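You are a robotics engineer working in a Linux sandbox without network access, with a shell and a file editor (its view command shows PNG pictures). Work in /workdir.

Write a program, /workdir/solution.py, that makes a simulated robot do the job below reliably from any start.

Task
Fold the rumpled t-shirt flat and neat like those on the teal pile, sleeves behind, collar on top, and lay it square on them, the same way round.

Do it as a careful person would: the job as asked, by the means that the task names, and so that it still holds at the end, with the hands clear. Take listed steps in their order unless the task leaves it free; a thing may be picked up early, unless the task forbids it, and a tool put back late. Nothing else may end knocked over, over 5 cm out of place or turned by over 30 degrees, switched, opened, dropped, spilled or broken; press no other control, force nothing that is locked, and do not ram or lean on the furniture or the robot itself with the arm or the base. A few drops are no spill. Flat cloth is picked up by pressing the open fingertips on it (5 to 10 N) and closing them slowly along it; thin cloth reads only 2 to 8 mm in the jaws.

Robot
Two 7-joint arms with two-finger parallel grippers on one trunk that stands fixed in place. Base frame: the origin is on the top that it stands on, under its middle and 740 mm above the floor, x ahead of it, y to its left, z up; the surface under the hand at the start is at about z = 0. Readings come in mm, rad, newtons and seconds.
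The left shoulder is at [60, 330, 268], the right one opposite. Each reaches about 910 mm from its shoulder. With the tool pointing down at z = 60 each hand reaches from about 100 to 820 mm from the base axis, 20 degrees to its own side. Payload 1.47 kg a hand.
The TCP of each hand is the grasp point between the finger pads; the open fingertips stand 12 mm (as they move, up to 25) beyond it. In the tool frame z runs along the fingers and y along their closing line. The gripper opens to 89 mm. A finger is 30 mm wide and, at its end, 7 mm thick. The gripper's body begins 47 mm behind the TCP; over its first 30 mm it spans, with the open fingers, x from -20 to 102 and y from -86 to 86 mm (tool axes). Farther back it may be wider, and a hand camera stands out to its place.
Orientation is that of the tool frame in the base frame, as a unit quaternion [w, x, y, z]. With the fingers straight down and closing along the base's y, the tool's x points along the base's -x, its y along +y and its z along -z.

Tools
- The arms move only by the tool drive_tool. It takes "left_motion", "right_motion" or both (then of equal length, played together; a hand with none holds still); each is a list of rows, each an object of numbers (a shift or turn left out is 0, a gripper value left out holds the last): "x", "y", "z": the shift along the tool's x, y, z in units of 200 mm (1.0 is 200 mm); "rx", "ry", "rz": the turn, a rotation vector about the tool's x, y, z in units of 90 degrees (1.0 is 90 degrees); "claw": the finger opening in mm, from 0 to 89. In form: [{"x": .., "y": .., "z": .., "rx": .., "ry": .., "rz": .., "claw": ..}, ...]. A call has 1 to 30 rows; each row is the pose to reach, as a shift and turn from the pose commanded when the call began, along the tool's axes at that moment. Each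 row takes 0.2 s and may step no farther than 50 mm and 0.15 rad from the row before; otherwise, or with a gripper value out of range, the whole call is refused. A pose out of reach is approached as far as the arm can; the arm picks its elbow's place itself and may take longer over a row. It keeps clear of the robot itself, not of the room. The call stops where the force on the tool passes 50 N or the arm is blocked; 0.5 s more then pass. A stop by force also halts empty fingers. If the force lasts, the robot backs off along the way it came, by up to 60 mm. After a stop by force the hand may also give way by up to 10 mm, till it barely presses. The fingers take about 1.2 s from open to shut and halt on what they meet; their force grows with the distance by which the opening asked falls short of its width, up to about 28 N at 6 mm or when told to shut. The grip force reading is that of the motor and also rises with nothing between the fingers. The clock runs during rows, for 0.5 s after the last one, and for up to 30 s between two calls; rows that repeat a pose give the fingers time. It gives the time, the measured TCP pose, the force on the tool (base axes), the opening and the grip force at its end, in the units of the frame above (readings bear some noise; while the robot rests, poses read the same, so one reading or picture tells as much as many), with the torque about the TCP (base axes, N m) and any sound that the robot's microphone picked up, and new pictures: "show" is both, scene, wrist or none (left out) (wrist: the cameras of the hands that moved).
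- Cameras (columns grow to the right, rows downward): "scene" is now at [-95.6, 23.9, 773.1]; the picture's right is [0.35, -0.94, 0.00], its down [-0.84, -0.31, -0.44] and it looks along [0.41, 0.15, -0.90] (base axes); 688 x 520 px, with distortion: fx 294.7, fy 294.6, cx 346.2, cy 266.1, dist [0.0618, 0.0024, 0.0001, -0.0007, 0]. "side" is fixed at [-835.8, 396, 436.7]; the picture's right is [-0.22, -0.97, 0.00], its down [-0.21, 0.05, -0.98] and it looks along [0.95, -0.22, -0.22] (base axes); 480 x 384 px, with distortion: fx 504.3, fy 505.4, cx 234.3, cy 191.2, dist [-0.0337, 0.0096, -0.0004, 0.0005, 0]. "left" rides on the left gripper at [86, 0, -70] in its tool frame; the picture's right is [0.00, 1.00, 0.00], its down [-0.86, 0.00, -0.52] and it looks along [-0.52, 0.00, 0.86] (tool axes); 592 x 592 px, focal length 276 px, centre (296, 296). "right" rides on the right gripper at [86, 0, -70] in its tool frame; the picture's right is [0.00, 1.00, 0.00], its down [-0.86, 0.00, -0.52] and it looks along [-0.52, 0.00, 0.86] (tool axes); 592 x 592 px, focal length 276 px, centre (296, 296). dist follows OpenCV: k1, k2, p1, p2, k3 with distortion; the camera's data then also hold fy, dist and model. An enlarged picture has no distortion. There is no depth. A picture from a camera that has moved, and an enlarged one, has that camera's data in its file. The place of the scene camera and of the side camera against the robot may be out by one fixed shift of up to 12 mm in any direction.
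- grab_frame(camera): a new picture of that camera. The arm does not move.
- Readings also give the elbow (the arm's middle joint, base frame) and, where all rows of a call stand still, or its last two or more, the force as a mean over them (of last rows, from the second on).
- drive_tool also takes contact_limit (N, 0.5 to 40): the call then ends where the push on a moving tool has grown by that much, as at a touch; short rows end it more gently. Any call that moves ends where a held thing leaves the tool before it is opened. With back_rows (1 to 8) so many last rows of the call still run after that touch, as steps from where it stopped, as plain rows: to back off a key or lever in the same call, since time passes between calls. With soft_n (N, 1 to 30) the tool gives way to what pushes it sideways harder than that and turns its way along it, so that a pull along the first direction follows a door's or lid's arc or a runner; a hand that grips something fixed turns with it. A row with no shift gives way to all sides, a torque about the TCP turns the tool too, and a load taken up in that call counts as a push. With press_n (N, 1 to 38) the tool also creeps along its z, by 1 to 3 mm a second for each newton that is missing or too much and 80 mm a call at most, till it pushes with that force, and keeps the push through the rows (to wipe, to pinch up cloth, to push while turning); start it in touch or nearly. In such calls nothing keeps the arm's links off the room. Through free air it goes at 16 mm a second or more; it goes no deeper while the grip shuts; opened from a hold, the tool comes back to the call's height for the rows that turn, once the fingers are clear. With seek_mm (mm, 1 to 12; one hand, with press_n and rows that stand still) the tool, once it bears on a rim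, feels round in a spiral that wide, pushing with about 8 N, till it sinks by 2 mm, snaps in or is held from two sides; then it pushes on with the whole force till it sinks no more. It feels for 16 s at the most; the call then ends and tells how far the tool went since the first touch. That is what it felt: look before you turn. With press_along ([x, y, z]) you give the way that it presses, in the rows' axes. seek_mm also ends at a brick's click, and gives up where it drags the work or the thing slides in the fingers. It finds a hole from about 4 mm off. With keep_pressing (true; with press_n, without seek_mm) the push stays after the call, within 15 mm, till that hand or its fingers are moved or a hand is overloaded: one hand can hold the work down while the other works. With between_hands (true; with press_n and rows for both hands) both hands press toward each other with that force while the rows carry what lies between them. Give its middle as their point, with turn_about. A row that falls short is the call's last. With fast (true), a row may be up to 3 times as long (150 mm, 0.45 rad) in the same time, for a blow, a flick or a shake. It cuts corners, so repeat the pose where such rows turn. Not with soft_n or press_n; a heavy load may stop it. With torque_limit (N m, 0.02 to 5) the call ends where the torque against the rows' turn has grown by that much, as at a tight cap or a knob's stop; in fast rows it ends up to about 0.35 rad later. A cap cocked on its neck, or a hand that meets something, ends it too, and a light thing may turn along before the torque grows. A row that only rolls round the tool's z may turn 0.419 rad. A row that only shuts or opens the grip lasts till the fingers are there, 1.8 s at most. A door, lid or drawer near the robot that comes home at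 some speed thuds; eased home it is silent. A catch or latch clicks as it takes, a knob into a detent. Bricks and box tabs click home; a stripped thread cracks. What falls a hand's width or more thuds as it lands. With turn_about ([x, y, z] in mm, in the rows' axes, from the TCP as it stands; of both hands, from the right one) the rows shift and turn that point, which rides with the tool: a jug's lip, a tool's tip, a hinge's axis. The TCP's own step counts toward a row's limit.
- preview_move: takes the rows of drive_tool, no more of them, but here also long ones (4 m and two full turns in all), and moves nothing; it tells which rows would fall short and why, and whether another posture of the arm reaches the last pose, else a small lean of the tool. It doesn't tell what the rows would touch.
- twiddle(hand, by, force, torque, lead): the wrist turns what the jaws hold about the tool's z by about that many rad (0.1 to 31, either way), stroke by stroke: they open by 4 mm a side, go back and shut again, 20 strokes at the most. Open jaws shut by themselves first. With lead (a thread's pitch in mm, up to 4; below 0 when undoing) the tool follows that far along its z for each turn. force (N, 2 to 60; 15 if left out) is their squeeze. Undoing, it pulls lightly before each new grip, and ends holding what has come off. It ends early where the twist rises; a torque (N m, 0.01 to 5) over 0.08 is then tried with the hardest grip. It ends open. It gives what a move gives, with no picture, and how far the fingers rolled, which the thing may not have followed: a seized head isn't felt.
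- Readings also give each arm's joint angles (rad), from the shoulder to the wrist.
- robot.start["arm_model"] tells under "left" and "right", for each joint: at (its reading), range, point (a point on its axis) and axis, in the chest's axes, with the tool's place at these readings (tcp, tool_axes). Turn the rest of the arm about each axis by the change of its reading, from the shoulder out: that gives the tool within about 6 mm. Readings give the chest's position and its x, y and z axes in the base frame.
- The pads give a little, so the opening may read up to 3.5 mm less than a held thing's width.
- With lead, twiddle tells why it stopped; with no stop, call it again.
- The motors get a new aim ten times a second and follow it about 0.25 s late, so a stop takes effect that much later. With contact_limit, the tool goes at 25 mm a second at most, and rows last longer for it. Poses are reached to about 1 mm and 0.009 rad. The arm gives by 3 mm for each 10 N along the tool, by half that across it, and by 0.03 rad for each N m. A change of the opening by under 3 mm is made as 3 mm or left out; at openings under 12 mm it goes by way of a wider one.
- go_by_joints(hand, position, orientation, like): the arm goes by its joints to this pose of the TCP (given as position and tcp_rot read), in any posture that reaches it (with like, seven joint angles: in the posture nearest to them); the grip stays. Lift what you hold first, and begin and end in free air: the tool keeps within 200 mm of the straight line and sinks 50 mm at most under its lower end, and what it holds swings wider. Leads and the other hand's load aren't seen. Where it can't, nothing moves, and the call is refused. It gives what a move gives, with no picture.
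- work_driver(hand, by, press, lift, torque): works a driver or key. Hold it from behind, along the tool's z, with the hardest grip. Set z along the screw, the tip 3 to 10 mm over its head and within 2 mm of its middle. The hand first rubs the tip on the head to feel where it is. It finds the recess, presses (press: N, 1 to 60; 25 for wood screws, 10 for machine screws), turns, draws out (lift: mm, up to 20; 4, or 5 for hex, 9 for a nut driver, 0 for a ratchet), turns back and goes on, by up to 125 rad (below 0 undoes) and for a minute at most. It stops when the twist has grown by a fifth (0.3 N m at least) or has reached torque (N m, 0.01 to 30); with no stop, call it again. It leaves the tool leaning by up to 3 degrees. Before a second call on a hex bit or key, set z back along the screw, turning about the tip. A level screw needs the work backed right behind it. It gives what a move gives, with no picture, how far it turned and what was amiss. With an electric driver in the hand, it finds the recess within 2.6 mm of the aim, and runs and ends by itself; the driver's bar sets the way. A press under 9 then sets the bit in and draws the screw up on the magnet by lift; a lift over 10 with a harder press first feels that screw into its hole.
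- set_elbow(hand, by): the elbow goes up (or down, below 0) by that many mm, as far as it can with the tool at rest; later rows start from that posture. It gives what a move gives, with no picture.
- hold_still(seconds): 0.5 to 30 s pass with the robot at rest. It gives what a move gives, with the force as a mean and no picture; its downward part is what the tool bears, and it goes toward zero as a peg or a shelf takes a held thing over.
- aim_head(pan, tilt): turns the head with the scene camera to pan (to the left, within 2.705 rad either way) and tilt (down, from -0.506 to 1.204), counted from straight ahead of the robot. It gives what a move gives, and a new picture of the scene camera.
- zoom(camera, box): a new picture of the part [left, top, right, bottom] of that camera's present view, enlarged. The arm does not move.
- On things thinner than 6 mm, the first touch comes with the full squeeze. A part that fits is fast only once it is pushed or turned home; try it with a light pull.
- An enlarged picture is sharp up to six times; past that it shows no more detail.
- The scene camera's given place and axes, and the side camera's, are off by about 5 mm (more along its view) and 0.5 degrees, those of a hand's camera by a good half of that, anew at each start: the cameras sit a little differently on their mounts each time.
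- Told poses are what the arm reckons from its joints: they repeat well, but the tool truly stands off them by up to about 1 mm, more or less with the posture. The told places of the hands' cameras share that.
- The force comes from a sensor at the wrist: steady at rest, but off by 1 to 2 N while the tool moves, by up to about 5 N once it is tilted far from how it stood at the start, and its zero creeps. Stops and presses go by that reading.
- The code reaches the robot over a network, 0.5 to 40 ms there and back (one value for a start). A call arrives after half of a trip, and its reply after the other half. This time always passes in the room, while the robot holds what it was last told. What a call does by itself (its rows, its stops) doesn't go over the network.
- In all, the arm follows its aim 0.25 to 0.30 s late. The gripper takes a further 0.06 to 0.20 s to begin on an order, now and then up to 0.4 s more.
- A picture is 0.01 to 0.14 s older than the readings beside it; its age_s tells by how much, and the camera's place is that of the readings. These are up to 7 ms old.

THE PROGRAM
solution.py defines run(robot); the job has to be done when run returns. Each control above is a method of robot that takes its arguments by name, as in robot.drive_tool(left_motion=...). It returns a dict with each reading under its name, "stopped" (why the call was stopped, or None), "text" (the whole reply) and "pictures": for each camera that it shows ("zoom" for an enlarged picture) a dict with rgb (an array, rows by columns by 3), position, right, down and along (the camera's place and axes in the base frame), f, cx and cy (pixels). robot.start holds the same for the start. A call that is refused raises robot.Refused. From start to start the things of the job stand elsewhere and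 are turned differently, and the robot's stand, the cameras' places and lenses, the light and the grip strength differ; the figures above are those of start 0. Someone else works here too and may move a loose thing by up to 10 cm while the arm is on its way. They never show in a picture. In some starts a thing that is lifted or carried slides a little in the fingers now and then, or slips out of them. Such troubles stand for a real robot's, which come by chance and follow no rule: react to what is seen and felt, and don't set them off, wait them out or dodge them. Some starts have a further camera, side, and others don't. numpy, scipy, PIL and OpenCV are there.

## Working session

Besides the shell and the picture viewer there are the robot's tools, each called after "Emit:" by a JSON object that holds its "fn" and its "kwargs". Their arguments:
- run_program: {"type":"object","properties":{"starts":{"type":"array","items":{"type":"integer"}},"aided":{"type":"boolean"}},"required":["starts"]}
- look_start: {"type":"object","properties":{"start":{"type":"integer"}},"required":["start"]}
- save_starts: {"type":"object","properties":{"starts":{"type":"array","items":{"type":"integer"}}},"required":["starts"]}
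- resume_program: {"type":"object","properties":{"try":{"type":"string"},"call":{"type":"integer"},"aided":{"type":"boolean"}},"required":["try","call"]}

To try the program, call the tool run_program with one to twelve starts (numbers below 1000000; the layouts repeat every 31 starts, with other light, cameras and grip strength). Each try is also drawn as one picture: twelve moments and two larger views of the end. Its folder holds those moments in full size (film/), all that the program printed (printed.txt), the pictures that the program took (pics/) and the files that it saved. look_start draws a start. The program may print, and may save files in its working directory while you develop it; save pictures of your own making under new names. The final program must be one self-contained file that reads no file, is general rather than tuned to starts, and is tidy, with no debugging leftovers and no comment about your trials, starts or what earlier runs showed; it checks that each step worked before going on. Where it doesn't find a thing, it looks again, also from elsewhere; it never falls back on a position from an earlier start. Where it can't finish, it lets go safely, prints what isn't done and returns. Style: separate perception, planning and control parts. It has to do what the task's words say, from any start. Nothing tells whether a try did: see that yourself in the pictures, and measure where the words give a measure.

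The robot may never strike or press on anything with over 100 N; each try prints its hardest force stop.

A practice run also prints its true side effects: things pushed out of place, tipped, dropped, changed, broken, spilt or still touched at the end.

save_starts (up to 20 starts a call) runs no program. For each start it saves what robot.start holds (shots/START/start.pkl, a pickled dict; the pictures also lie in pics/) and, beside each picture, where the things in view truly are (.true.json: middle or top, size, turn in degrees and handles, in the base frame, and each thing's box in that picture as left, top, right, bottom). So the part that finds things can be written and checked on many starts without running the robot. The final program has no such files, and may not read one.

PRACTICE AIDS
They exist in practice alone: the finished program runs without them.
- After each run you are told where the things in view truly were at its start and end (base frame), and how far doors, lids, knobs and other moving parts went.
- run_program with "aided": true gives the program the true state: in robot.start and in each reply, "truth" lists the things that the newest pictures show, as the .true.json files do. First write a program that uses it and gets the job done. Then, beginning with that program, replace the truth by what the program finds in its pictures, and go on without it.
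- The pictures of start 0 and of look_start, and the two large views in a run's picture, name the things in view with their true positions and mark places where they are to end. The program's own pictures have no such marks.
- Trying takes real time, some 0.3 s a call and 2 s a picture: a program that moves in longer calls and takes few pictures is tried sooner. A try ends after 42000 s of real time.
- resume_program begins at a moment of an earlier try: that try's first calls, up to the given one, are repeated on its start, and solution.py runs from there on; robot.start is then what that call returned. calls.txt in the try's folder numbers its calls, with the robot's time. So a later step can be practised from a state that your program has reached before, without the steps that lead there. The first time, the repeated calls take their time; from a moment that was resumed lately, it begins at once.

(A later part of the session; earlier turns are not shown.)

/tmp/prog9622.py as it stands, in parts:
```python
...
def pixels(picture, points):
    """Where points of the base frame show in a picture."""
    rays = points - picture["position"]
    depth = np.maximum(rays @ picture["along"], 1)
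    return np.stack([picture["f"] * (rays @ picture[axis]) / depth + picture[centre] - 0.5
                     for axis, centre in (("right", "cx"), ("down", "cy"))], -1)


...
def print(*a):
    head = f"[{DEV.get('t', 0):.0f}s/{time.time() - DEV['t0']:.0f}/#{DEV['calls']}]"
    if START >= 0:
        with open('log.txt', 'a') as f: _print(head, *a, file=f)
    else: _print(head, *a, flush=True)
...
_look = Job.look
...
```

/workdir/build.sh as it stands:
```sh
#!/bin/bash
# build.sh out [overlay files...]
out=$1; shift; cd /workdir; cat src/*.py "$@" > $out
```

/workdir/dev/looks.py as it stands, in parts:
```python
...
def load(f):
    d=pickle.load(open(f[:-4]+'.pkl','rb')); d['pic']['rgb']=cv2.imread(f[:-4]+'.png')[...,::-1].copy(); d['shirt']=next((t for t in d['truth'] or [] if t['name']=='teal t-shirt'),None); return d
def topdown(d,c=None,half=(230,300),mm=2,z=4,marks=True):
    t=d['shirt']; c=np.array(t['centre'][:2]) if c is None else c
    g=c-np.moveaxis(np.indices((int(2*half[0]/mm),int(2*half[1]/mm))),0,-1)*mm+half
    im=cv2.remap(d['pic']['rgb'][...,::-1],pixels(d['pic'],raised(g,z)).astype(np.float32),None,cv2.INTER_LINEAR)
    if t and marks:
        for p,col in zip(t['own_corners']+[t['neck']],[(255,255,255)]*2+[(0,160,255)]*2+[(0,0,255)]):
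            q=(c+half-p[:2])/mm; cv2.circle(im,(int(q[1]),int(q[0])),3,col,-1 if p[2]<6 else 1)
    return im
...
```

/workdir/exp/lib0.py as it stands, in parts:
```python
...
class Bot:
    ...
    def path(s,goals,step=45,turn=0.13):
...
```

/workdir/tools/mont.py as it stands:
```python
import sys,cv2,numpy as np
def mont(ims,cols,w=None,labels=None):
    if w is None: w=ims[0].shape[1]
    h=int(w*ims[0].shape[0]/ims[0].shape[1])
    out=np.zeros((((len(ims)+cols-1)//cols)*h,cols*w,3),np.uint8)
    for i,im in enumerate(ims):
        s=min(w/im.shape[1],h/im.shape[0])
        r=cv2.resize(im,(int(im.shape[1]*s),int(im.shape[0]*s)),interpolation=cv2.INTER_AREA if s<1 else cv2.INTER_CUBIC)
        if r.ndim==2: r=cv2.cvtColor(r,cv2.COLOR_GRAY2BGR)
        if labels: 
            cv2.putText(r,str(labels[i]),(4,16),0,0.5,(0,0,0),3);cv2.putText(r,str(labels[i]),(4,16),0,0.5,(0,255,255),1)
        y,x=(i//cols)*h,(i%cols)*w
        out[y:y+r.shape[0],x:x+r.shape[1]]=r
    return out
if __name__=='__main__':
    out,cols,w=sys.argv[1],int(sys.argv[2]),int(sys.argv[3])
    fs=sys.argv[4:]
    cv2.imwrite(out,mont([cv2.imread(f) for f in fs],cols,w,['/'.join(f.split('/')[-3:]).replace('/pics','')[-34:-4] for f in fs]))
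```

View /workdir/view/a.png

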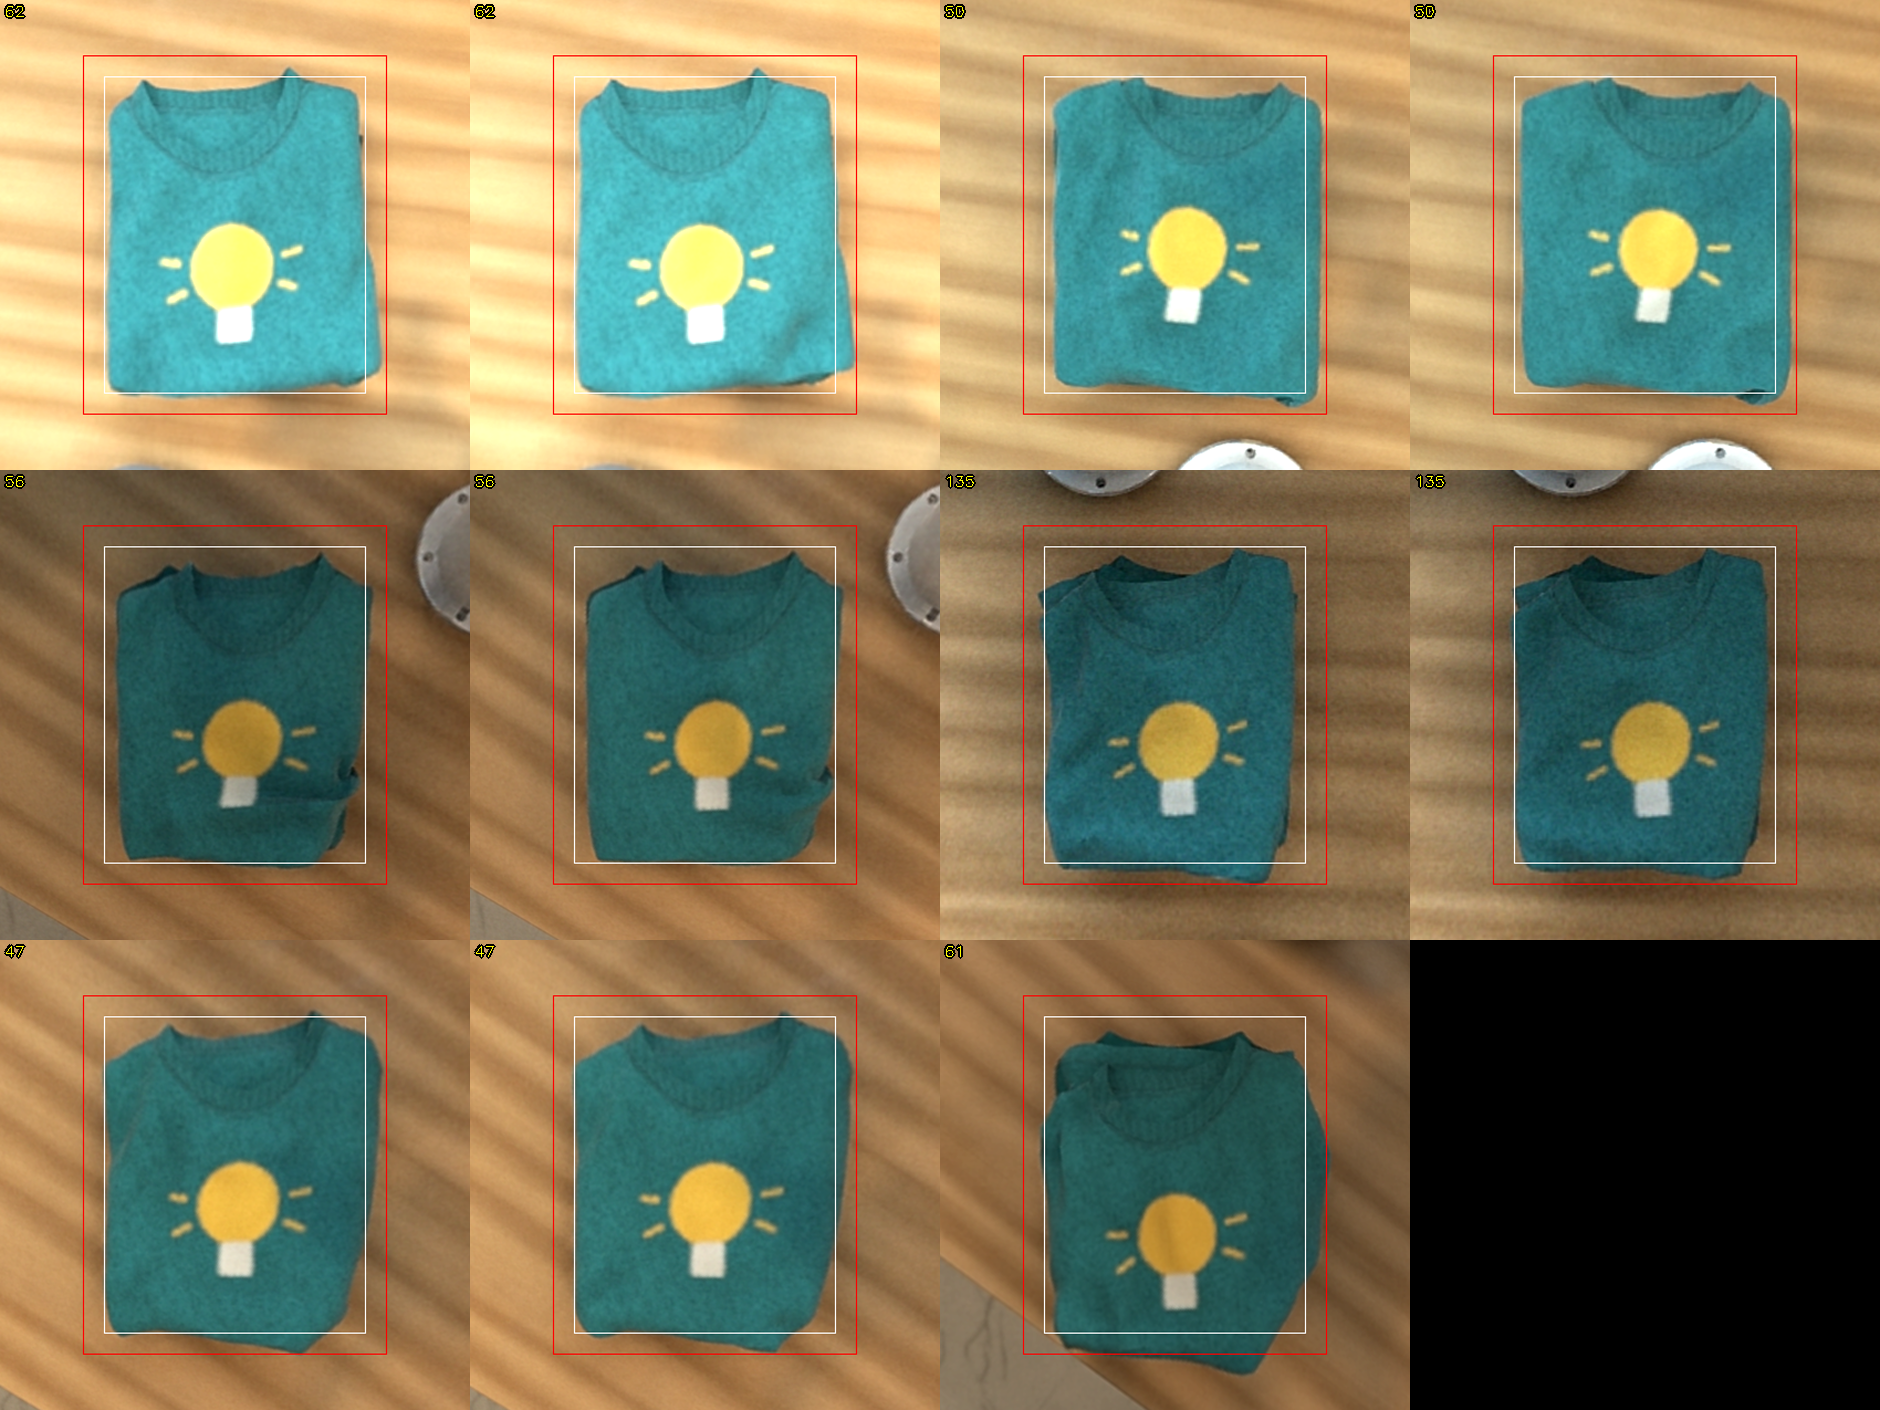

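```bash
cd /workdir; python dev/states.py 016 37 57 62 50 61; cat dev/cover.py; cat dev/hemreach.py
```

```text
import sys; sys.path.insert(0,'/workdir/dev'); from plan1 import *
def mid(e): return Frame((e.landing[0].centre[:2]*100+e.landing[-3].centre[:2]*112)/212,e.landing[0].heading+90*e.collar)
def show(e): return e and f"{mid(e).origin.round()} {e.landing[0].heading:.0f}"
for L in (range(int(sys.argv[1]),31,2) if len(sys.argv)==2 else map(int,sys.argv[2:])):
    P=planner(L); out=[]
    if not P.sides: print(L,'no sides'); continue
    t=time.time(); l=next(P.drags(275,412,390),None); site=Frame(l[2].centre[:2],l[2].heading); depth=norm(l[0].centre[:2]-site.origin)
    out.append(f"drag {site.origin.round()} {site.heading} d{depth:.0f} {time.time()-t:.0f}s")
    far=site.world([(125,35-depth),(-125,35-depth)]); out.append('flip '+str(bool(P.lay(far,False))))
    for c in(-1,1):
        t=time.time(); d=min(depth+100,397)-20; fold=Frame(site.world((0,-d+205)),site.heading+90*c)
        e=P.halve(fold,P.stack); txt='direct'
        if not e:
            e=P.halve(fold,P.turn); txt='TURN'
        out.append(f"{txt} {show(e)} {time.time()-t:.0f}s")
    print(L,EDGE[L],P.pile.origin.round(),round(P.pile.heading),' | '.join(out),flush=True)
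import sys; sys.path.insert(0,'/workdir/dev'); from plan1 import *
for L in range(int(sys.argv[1]),31,2):
    P=planner(L)
    if not P.sides: continue
    l=next(P.drags(473,300,543),None)
    if l is None: print(L,'no spread'); continue
    site=Frame(l[2].centre[:2],l[2].heading); out=[]
    for s in (1,-1):
        hem=site.world([(s*100,-190),(s*237,20)])
        out.append(f"{s:+d} {hem.round().tolist()} {any(P.pick(p,HANDS) for p,_ in pair_pinches(hem))}")
    t=[next(P.trails(90*h,90*h,h),None) for h in (1,-1)]
    print(L,P.pile.origin.round(),site.origin.round(),site.heading,*out,'trail',[x and x[1].centre[:2].round().tolist() for x in t],flush=True)
```

View /workdir/view/a.png

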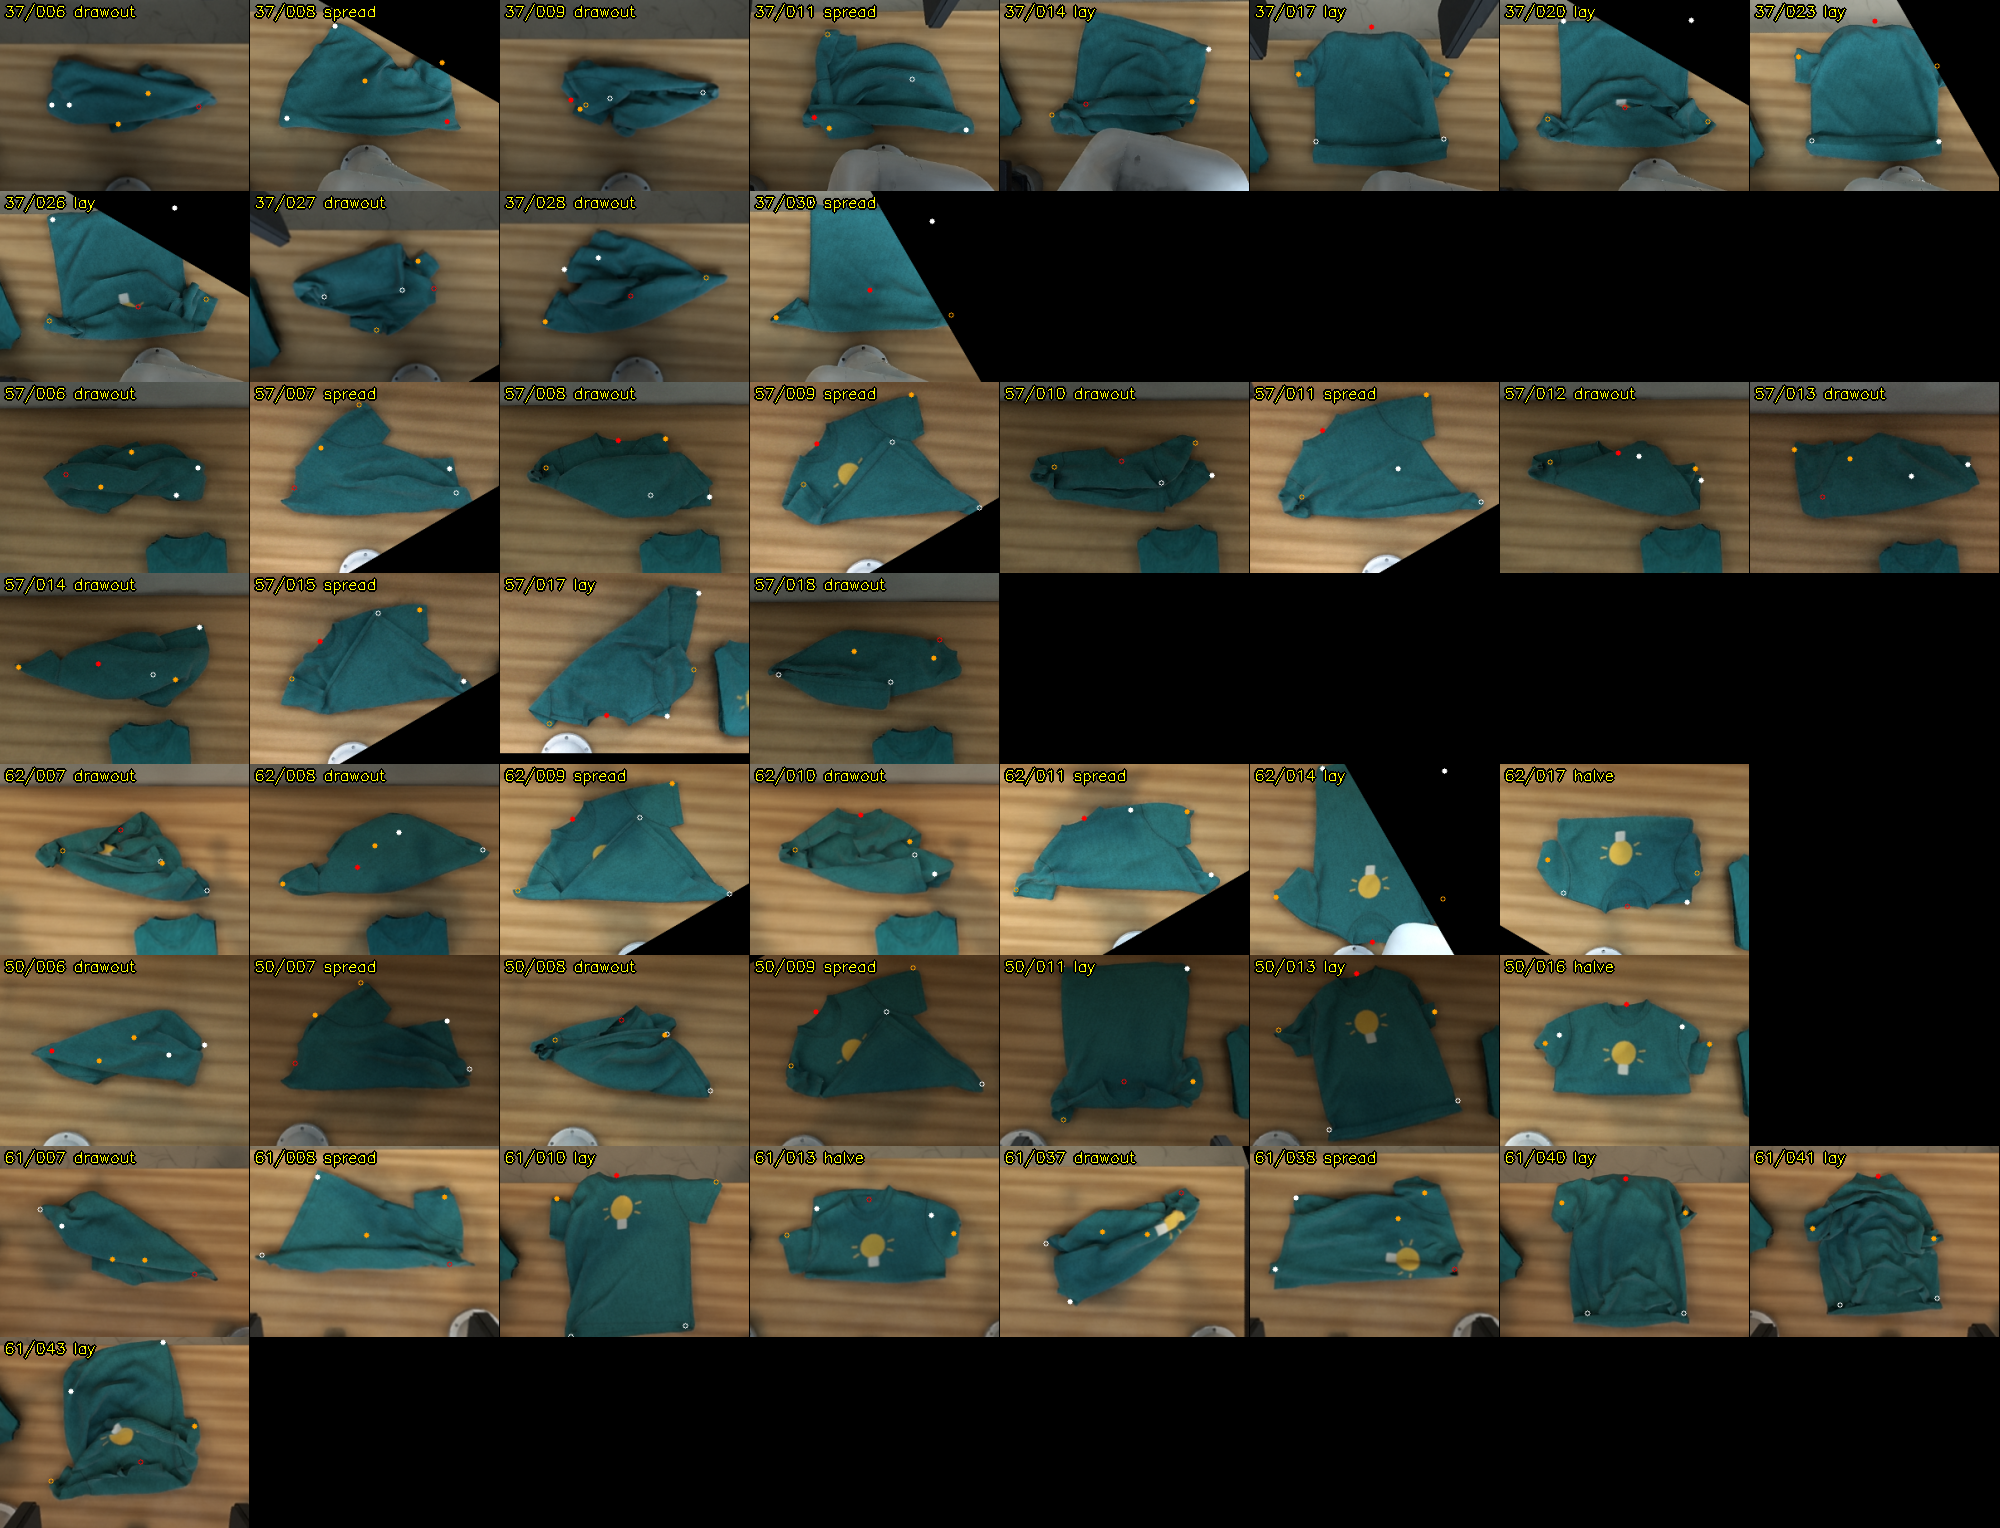

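```bash
cd /workdir; cat dev/plan1.py | head -40; cat dev/looks.py; ./build.sh /tmp/sol.py; (timeout 560 python dev/cover.py 0 > /tmp/c0.txt &  timeout 560 python dev/cover.py 1 > /tmp/c1.txt; wait); cat /tmp/c0.txt /tmp/c1.txt | sort -n
```

```text
import sys,pickle,time,os; os.environ['OMP_NUM_THREADS']='1'; sys.path[:0]=['/workdir/dev','/workdir/sim']
import glob; exec(''.join(open(f).read() for f in sorted(glob.glob('/workdir/src/*.py'))))
from feas import pile as truepile
from mock import EDGE,YMID
st=pickle.load(open('/workdir/shots/0/start.pkl','rb')); PS=Postures(st)
PILE=[None]
def planner(L,berth=True):
    c,yaw=truepile(L); table=(GRID[...,0]<EDGE[L])&(abs(GRID[...,1]-YMID[L])<600)
    if L==20: c=vec(98,513)
    P=Planner(PS,table,Frame(c[:2],wrap(yaw+90)))
    if berth and not P.sides:
        out=list(P.pushes(P.pile.origin,P.berth.origin)); Q=Planner(PS,table,P.berth); back=list(Q.pushes(Q.pile.origin,P.pile.origin))
        print(L,'pushes',[p and (p.flips,PS.swings(p.first,PS.rest) is not None,PS.swings(p.last,PS.rest) is not None) for p in out+back],Q.sides); P=Q
    PILE[0]=P.pile
    return P
"""looks.py out cols run starts... : top-down maps of every look that preceded an errand"""
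import sys,glob,pickle,os,re; os.environ['OMP_NUM_THREADS']='1'; sys.path[:0]=['/workdir/tools']
exec(''.join(open(f).read() for f in sorted(glob.glob('/workdir/src/*.py'))))
from mont import mont
def load(f):
    d=pickle.load(open(f[:-4]+'.pkl','rb')); d['pic']['rgb']=cv2.imread(f[:-4]+'.png')[...,::-1].copy(); d['shirt']=next((t for t in d['truth'] or [] if t['name']=='teal t-shirt'),None); return d
def topdown(d,c=None,half=(230,300),mm=2,z=4,marks=True):
    t=d['shirt']; c=np.array(t['centre'][:2]) if c is None else c
    g=c-np.moveaxis(np.indices((int(2*half[0]/mm),int(2*half[1]/mm))),0,-1)*mm+half
    im=cv2.remap(d['pic']['rgb'][...,::-1],pixels(d['pic'],raised(g,z)).astype(np.float32),None,cv2.INTER_LINEAR)
    if t and marks:
        for p,col in zip(t['own_corners']+[t['neck']],[(255,255,255)]*2+[(0,160,255)]*2+[(0,0,255)]):
            q=(c+half-p[:2])/mm; cv2.circle(im,(int(q[1]),int(q[0])),3,col,-1 if p[2]<6 else 1)
    return im
if __name__=='__main__':
    out,cols,run=sys.argv[1:4]; ims=[];lab=[]
    for s in sys.argv[4:]:
        fs=sorted(glob.glob(f'/workdir/runs/{run}_start{s}/[0-9]*.png')); last='start'
        for f,g in zip(fs,fs[1:]+['']):
            if 'look' in f and 'look' not in g:
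                d=load(f)
                if d['shirt']: ims.append(topdown(d)); lab.append(f"{s}/{os.path.basename(f)[:3]} {last}")
            elif 'scene' in f: last=os.path.basename(f)[4:].split('_')[0]
    cv2.imwrite(out,mont(ims,int(cols),ims[0].shape[1],lab))
0 650 [239. -53.] 6 drag [178. 285.] 90 d397 1s | flip True | direct [330. 304.] 90 2s | direct [311. 285.] 90 6s
1 650 [ 290. -231.] 2 drag [178.  88.] 90 d397 1s | flip True | direct [330. 108.] 90 1s | direct [330. 108.] 90 3s
2 500 [318. 348.] -180 drag [178.  10.] 90 d337 1s | flip True | direct [330.  10.] 90 2s | direct [330.  10.] 90 1s
3 450 [270. 149.] -172 drag [ 178. -186.] 90 d297 1s | flip True | direct [ 330. -265.] 90 3s | direct [ 330. -186.] 90 2s
4 450 [285. 296.] 174 drag [178. -29.] 90 d297 1s | flip True | TURN [273. -69.] 45 57s | direct [330. -49.] 90 1s
5 450 [205. 143.] 167 drag [ 178. -206.] 90 d297 1s | flip True | direct [ 273. -147.] 30 14s | direct [ 330. -226.] 90 1s
6 450 [206. 101.] -159 drag [ 178. -245.] 90 d297 1s | flip True | direct [ 330. -265.] 90 2s | direct [ 330. -226.] 90 2s
7 650 [ 268. -238.] 19 drag [159.  69.] 105 d397 1s | flip True | direct [330. 128.] 90 1s | direct [330. 147.] 120 27s
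8 500 [229.  81.] 155 drag [ 178. -285.] 90 d337 1s | flip True | direct [ 330. -206.] 30 8s | direct [ 330. -304.] 90 1s
9 500 [202.  82.] 174 drag [ 178. -245.] 90 d337 1s | flip True | direct [ 330. -186.] 30 9s | direct [ 330. -265.] 90 1s
10 500 [185. 136.] -177 drag [ 178. -186.] 90 d337 1s | flip True | direct [ 330. -206.] 105 2s | direct [ 330. -206.] 90 1s
11 500 [280. 390.] 174 drag [178.  10.] 90 d337 1s | flip True | TURN [330.  10.] 135 25s | direct [330.  10.] 90 1s
11 pushes [({'left': 0}, True, True), ({'left': 0}, True, True), ({'left': 0}, True, True), ({'left': 0}, True, True)] [('right', 1)]
12 450 [249. 135.] 152 drag [ 178. -245.] 90 d297 1s | flip True | direct [ 311. -265.] 90 4s | direct [ 330. -245.] 90 2s
13 500 [264. 410.] -162 drag [178.  10.] 90 d337 1s | flip True | direct [330.  10.] 90 1s | direct [330.  10.] 90 1s
14 450 [226.  59.] 159 drag [ 178. -304.] 90 d297 1s | flip True | TURN None 5s | direct [ 330. -324.] 90 2s
15 500 [229.  46.] -156 drag [ 178. -324.] 90 d337 1s | flip True | direct [ 330. -285.] 90 2s | direct [ 330. -285.] 90 1s
16 500 [259. 118.] -150 drag [ 178. -245.] 90 d337 1s | flip True | direct [ 330. -128.] 30 2s | direct [ 330. -226.] 90 2s
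17 500 [283. 148.] 158 drag [ 178. -206.] 90 d337 1s | flip True | direct [ 330. -265.] 90 3s | direct [ 330. -226.] 90 2s
18 450 [231. 139.] 164 drag [ 178. -206.] 90 d297 1s | flip True | direct [ 330. -265.] 90 2s | direct [ 330. -226.] 90 2s
19 650 [ 275. -250.] 6 drag [178.  88.] 90 d397 1s | flip True | direct [330. 108.] 90 2s | direct [330.  69.] 150 42s
20 400 [280. 390.] -180 drag [178.  10.] 90 d237 1s | flip True | TURN [235. -88.] 45 16s | direct [292.  10.] 90 1s
20 pushes [({'left': 0}, True, True), ({'left': 0}, True, True), ({'left': 0}, True, True), ({'left': 0}, True, True)] [('right', 1)]
21 480 [225. 112.] -177 drag [ 178. -206.] 90 d317 1s | flip True | direct [ 330. -265.] 90 3s | direct [ 330. -226.] 90 2s
22 450 [285. 154.] 178 drag [ 178. -167.] 90 d297 1s | flip True | direct [ 330. -265.] 90 2s | direct [ 330. -186.] 90 1s
23 500 [226.  33.] 176 drag [ 178. -304.] 90 d337 1s | flip True | direct [ 387. -324.] 90 11s | direct [ 330. -304.] 90 1s
24 500 [205. 105.] 170 drag [ 178. -245.] 90 d337 1s | flip True | direct [ 330. -167.] 30 7s | direct [ 330. -245.] 90 1s
25 500 [272. 210.] -150 drag [ 178. -167.] 90 d337 1s | flip True | direct [ 330. -147.] 90 2s | direct [ 330. -147.] 90 1s
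26 650 [ 242. -106.] 5 drag [178. 226.] 90 d397 1s | flip True | direct [349. 265.] 90 3s | direct [330. 245.] 90 2s
27 500 [248.  76.] 153 drag [ 178. -285.] 90 d337 1s | flip True | direct [ 330. -206.] 30 9s | direct [ 330. -304.] 90 1s
28 500 [328. 222.] 179 drag [ 178. -108.] 90 d337 1s | flip True | direct [ 330. -108.] 90 2s | direct [ 330. -108.] 90 1s
29 500 [240. 135.] -167 drag [ 178. -206.] 90 d337 1s | flip True | direct [ 330. -186.] 105 2s | direct [ 330. -206.] 90 1s
30 500 [329. 390.] -149 drag [178.  10.] 90 d337 1s | flip True | direct [330. -10.] 90 1s | direct [330. -10.] 90 1s
30 pushes [({'left': 0}, True, True), ({'left': 0}, True, True)] [('right', 1)]
```

```bash
cd /workdir; ls runs/016_start51 runs/016_start51/film; tail -n 22 runs/016_start51/calls.txt | cut -c1-220; tail -n 12 runs/016_start51/log.txt | cut -c1-250
```

```text
runs/016_start51:
001_look.pkl
001_look.png
002_look.pkl
002_look.png
003_look.pkl
003_look.png
004_look.pkl
004_look.png
005_look.pkl
005_look.png
006_look.pkl
006_look.png
007_look.pkl
007_look.png
008_look.pkl
008_look.png
009_look.pkl
009_look.png
010_look.pkl
010_look.png
011_look.pkl
011_look.png
012_look.pkl
012_look.png
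013_look.pkl
013_look.png
014_look.pkl
014_look.png
015_hang.pkl
015_hang.png
016_look.pkl
016_look.png
017_look.pkl
017_look.png
018_hang.pkl
018_hang.png
019_look.pkl
019_look.png
020_look.pkl
020_look.png
021_look.pkl
021_look.png
022_look.pkl
022_look.png
023_look.pkl
023_look.png
024_look.pkl
024_look.png
025_look.pkl
025_look.png
026_look.pkl
026_look.png
027_look.pkl
027_look.png
028_look.pkl
028_look.png
029_hang.pkl
029_hang.png
030_look.pkl
030_look.png
031_look.pkl
031_look.png
032_look.pkl
032_look.png
033_look.pkl
033_look.png
034_look.pkl
034_look.png
035_look.pkl
035_look.png
036_look.pkl
036_look.png
037_look.pkl
037_look.png
038_look.pkl
038_look.png
calls.txt
film
film.png
log.txt
pics
printed.txt
solution.py
states.txt

runs/016_start51/film:
00_0s.png
01_28s.png
02_53s.png
03_108s.png
04_139s.png
05_179s.png
06_228s.png
07_283s.png
08_356s.png
09_499s.png
10_597s.png
11_712s.png
343 648.8 s drive_tool
344 650.6 s drive_tool
345 653.8 s go_by_joints
346 657.0 s go_by_joints
347 658.6 s drive_tool
348 658.6 s grab_frame
349 661.3 s go_by_joints
350 663.7 s go_by_joints
351 666.1 s go_by_joints
352 672.8 s drive_tool
353 673.9 s drive_tool
354 676.0 s go_by_joints
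355 682.7 s drive_tool
356 684.2 s drive_tool
357 690.7 s go_by_joints
358 691.9 s drive_tool
359 691.9 s grab_frame
360 698.4 s go_by_joints
361 704.4 s drive_tool
362 710.9 s go_by_joints
363 712.1 s drive_tool
364 712.1 s grab_frame
[620s/10149/#332]       shoulders None
[620s/10149/#332]       hem None
[620s/10149/#332] ERRAND draw out 0 ('right',) pinch [ 306. -175.    0.] -47 0 landing [311. 241. 550.] [ 311. -254.   25.] -90 {'right': 0}
[636s/10361/#338]    pinched l: [380. 400. 385.] z=[-0. -0. -1.] o=40.1 F=[0.4, 0.3, -0.9] r: [ 307. -175.    2.] z=[ 0.01  0.   -1.  ] o=4.4 F=[-1.0, -0.1, 7.0]
[641s/10503/#339]    held l: [380. 400. 385.] z=[-0. -0. -1.] o=40.1 F=[0.4, 0.2, -0.9] r: [310. 242. 546.] z=[ 0.23  0.41 -0.88] o=4.4 F=[0.0, -0.3, 0.1]
[642s/10524/#340]    held l: [380. 400. 385.] z=[-0. -0. -1.] o=40.1 F=[0.4, 0.3, -0.8] r: [312. 241. 549.] z=[ 0.23  0.41 -0.88] o=4.4 F=[-0.1, 0.0, -0.7]
[647s/10681/#342]    held l: [380. 400. 385.] z=[-0. -0. -1.] o=40.1 F=[0.4, 0.4, -0.8] r: [ 311. -255.   26.] z=[-0.26  0.   -0.97] o=4.4 F=[-0.4, 0.0, -0.2]
[651s/10714/#344] Not done: the shirt does not lie folded on the pile.
[659s/10738/#348] SLIDE [293. 396.] [ 98. 512.]
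[684s/10815/#356]    slid l: [264. 546. 180.] z=[-0.4  -0.09 -0.91] o=69.9 F=[0.5, 0.2, -0.8] r: [ 380. -399.  385.] z=[-0. -0. -1.] o=40.5 F=[-0.2, -0.3, -0.2]
[692s/10835/#359] SLIDE [130. 508.] [ 98. 512.]
[704s/10866/#361]    slid l: [263. 547. 180.] z=[-0.4  -0.09 -0.91] o=69.9 F=[0.5, 0.6, -0.9] r: [ 380. -399.  385.] z=[-0. -0. -1.] o=40.5 F=[-0.1, -0.4, -0.1]
```

```bash
cd /workdir; cat > /tmp/v.py <<'E'
import sys; sys.path.insert(0,'/workdir/dev'); from looks import *
ims=[];lab=[]
for s,ns in ((51,(4,5,36,37,38)),(135,None),(61,None)):
    fs=sorted(glob.glob(f'/workdir/runs/016_start{s}/[0-9]*_look.png'))
    fs=[f for f in fs if int(os.path.basename(f)[:3]) in ns] if ns else fs[2:3]+fs[-4:]
    for f in fs:
        d=load(f); ims.append(topdown(d,c=np.array([200.,430]),half=(280,280),mm=1.5,z=40,marks=False)); lab.append(f"{s}/{os.path.basename(f)[:3]}")
        print(lab[-1],[(t['centre'],t['yaw']+90) for t in d['truth'] or [] if t['name'].startswith('folded')])
cv2.imwrite('/workdir/view/a.png',mont(ims,5,373,lab))
E
python /tmp/v.py
```

```text
51/004 []
51/005 []
51/036 [([302.0, 394.0, 31.0], 193.0), ([283.0, 386.0, 10.0], 188.0)]
51/037 [([113.0, 520.0, 31.0], 202.0), ([133.0, 506.0, 10.0], 206.0)]
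51/038 [([84.0, 521.0, 31.0], 212.0), ([113.0, 512.0, 10.0], 216.0)]
135/003 [([195.0, 499.0, 31.0], 174.0), ([197.0, 512.0, 10.0], 172.0)]
135/036 [([292.0, 389.0, 31.0], 180.0), ([281.0, 395.0, 10.0], 176.0)]
135/040 [([292.0, 389.0, 31.0], 180.0), ([281.0, 395.0, 10.0], 176.0)]
135/044 [([292.0, 389.0, 31.0], 180.0), ([281.0, 395.0, 10.0], 176.0)]
135/045 [([198.0, 507.0, 31.0], 183.0), ([202.0, 492.0, 10.0], 183.0)]
61/003 [([265.0, 497.0, 31.0], 211.0), ([263.0, 508.0, 10.0], 209.0)]
61/041 []
61/043 []
61/045 [([333.0, 392.0, 31.0], 216.0), ([332.0, 400.0, 10.0], 213.0)]
61/046 [([263.0, 489.0, 31.0], 216.0), ([264.0, 493.0, 10.0], 214.0)]
```

View /workdir/view/a.png

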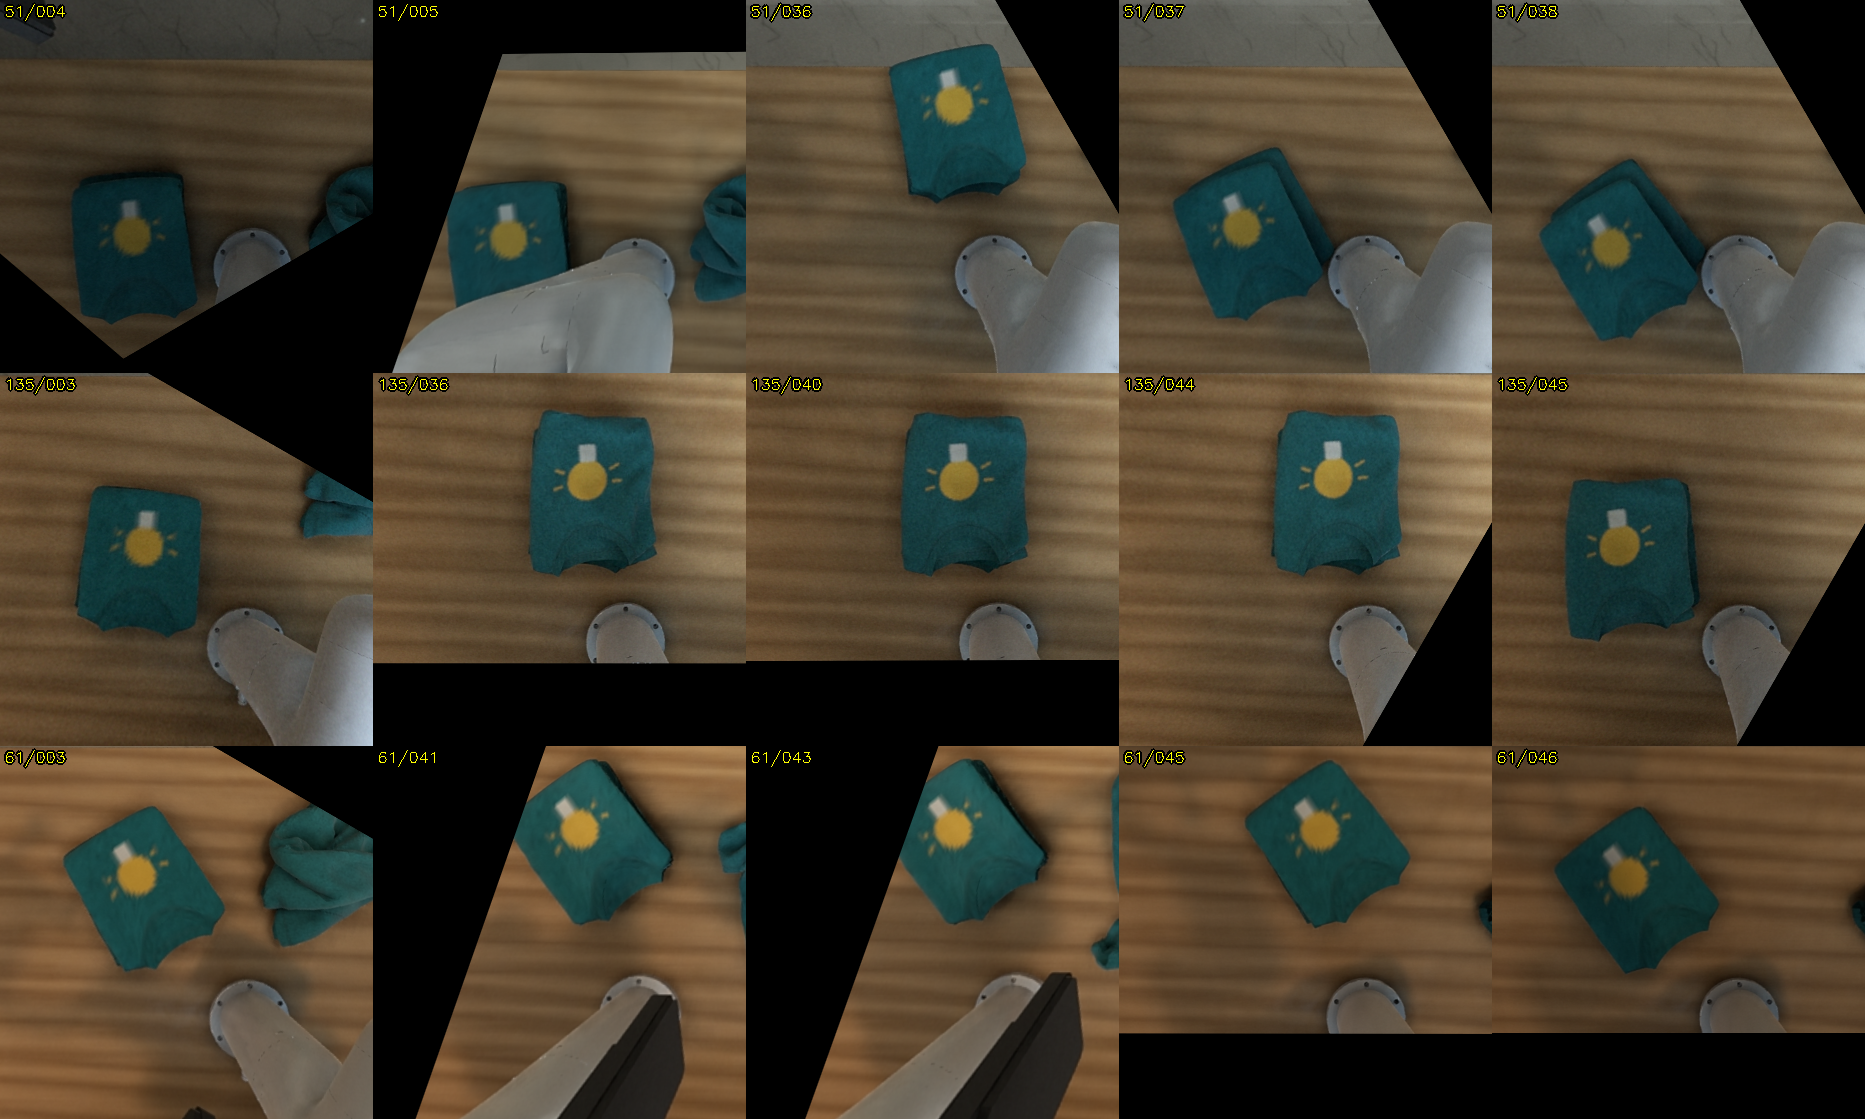

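```bash
cd /workdir; cat > /tmp/v.py <<'E'
import sys; sys.path.insert(0,'/workdir/dev'); from looks import *
ims=[];lab=[]
for s in (62,50,56,135,47):
    for f in sorted(glob.glob(f'/workdir/runs/016_start{s}/[0-9]*_final_scene.png')):
        d=load(f); t=d['shirt']; c=pixels(d['pic'],np.array(t['centre'])).astype(int); im=d['pic']['rgb'][...,::-1]
        im=cv2.getRectSubPix(im,(260,260),tuple(map(float,c))); ims.append(np.clip(im*1.5,0,255).astype(np.uint8)); lab.append(f"{s}")
cv2.imwrite('/workdir/view/a.png',mont(ims,4,450,lab))
E
python /tmp/v.py; ls runs/016_start56/film
```

```text
00_0s.png
01_25s.png
02_50s.png
03_75s.png
04_98s.png
05_120s.png
06_144s.png
07_171s.png
08_200s.png
09_253s.png
10_299s.png
11_344s.png
```

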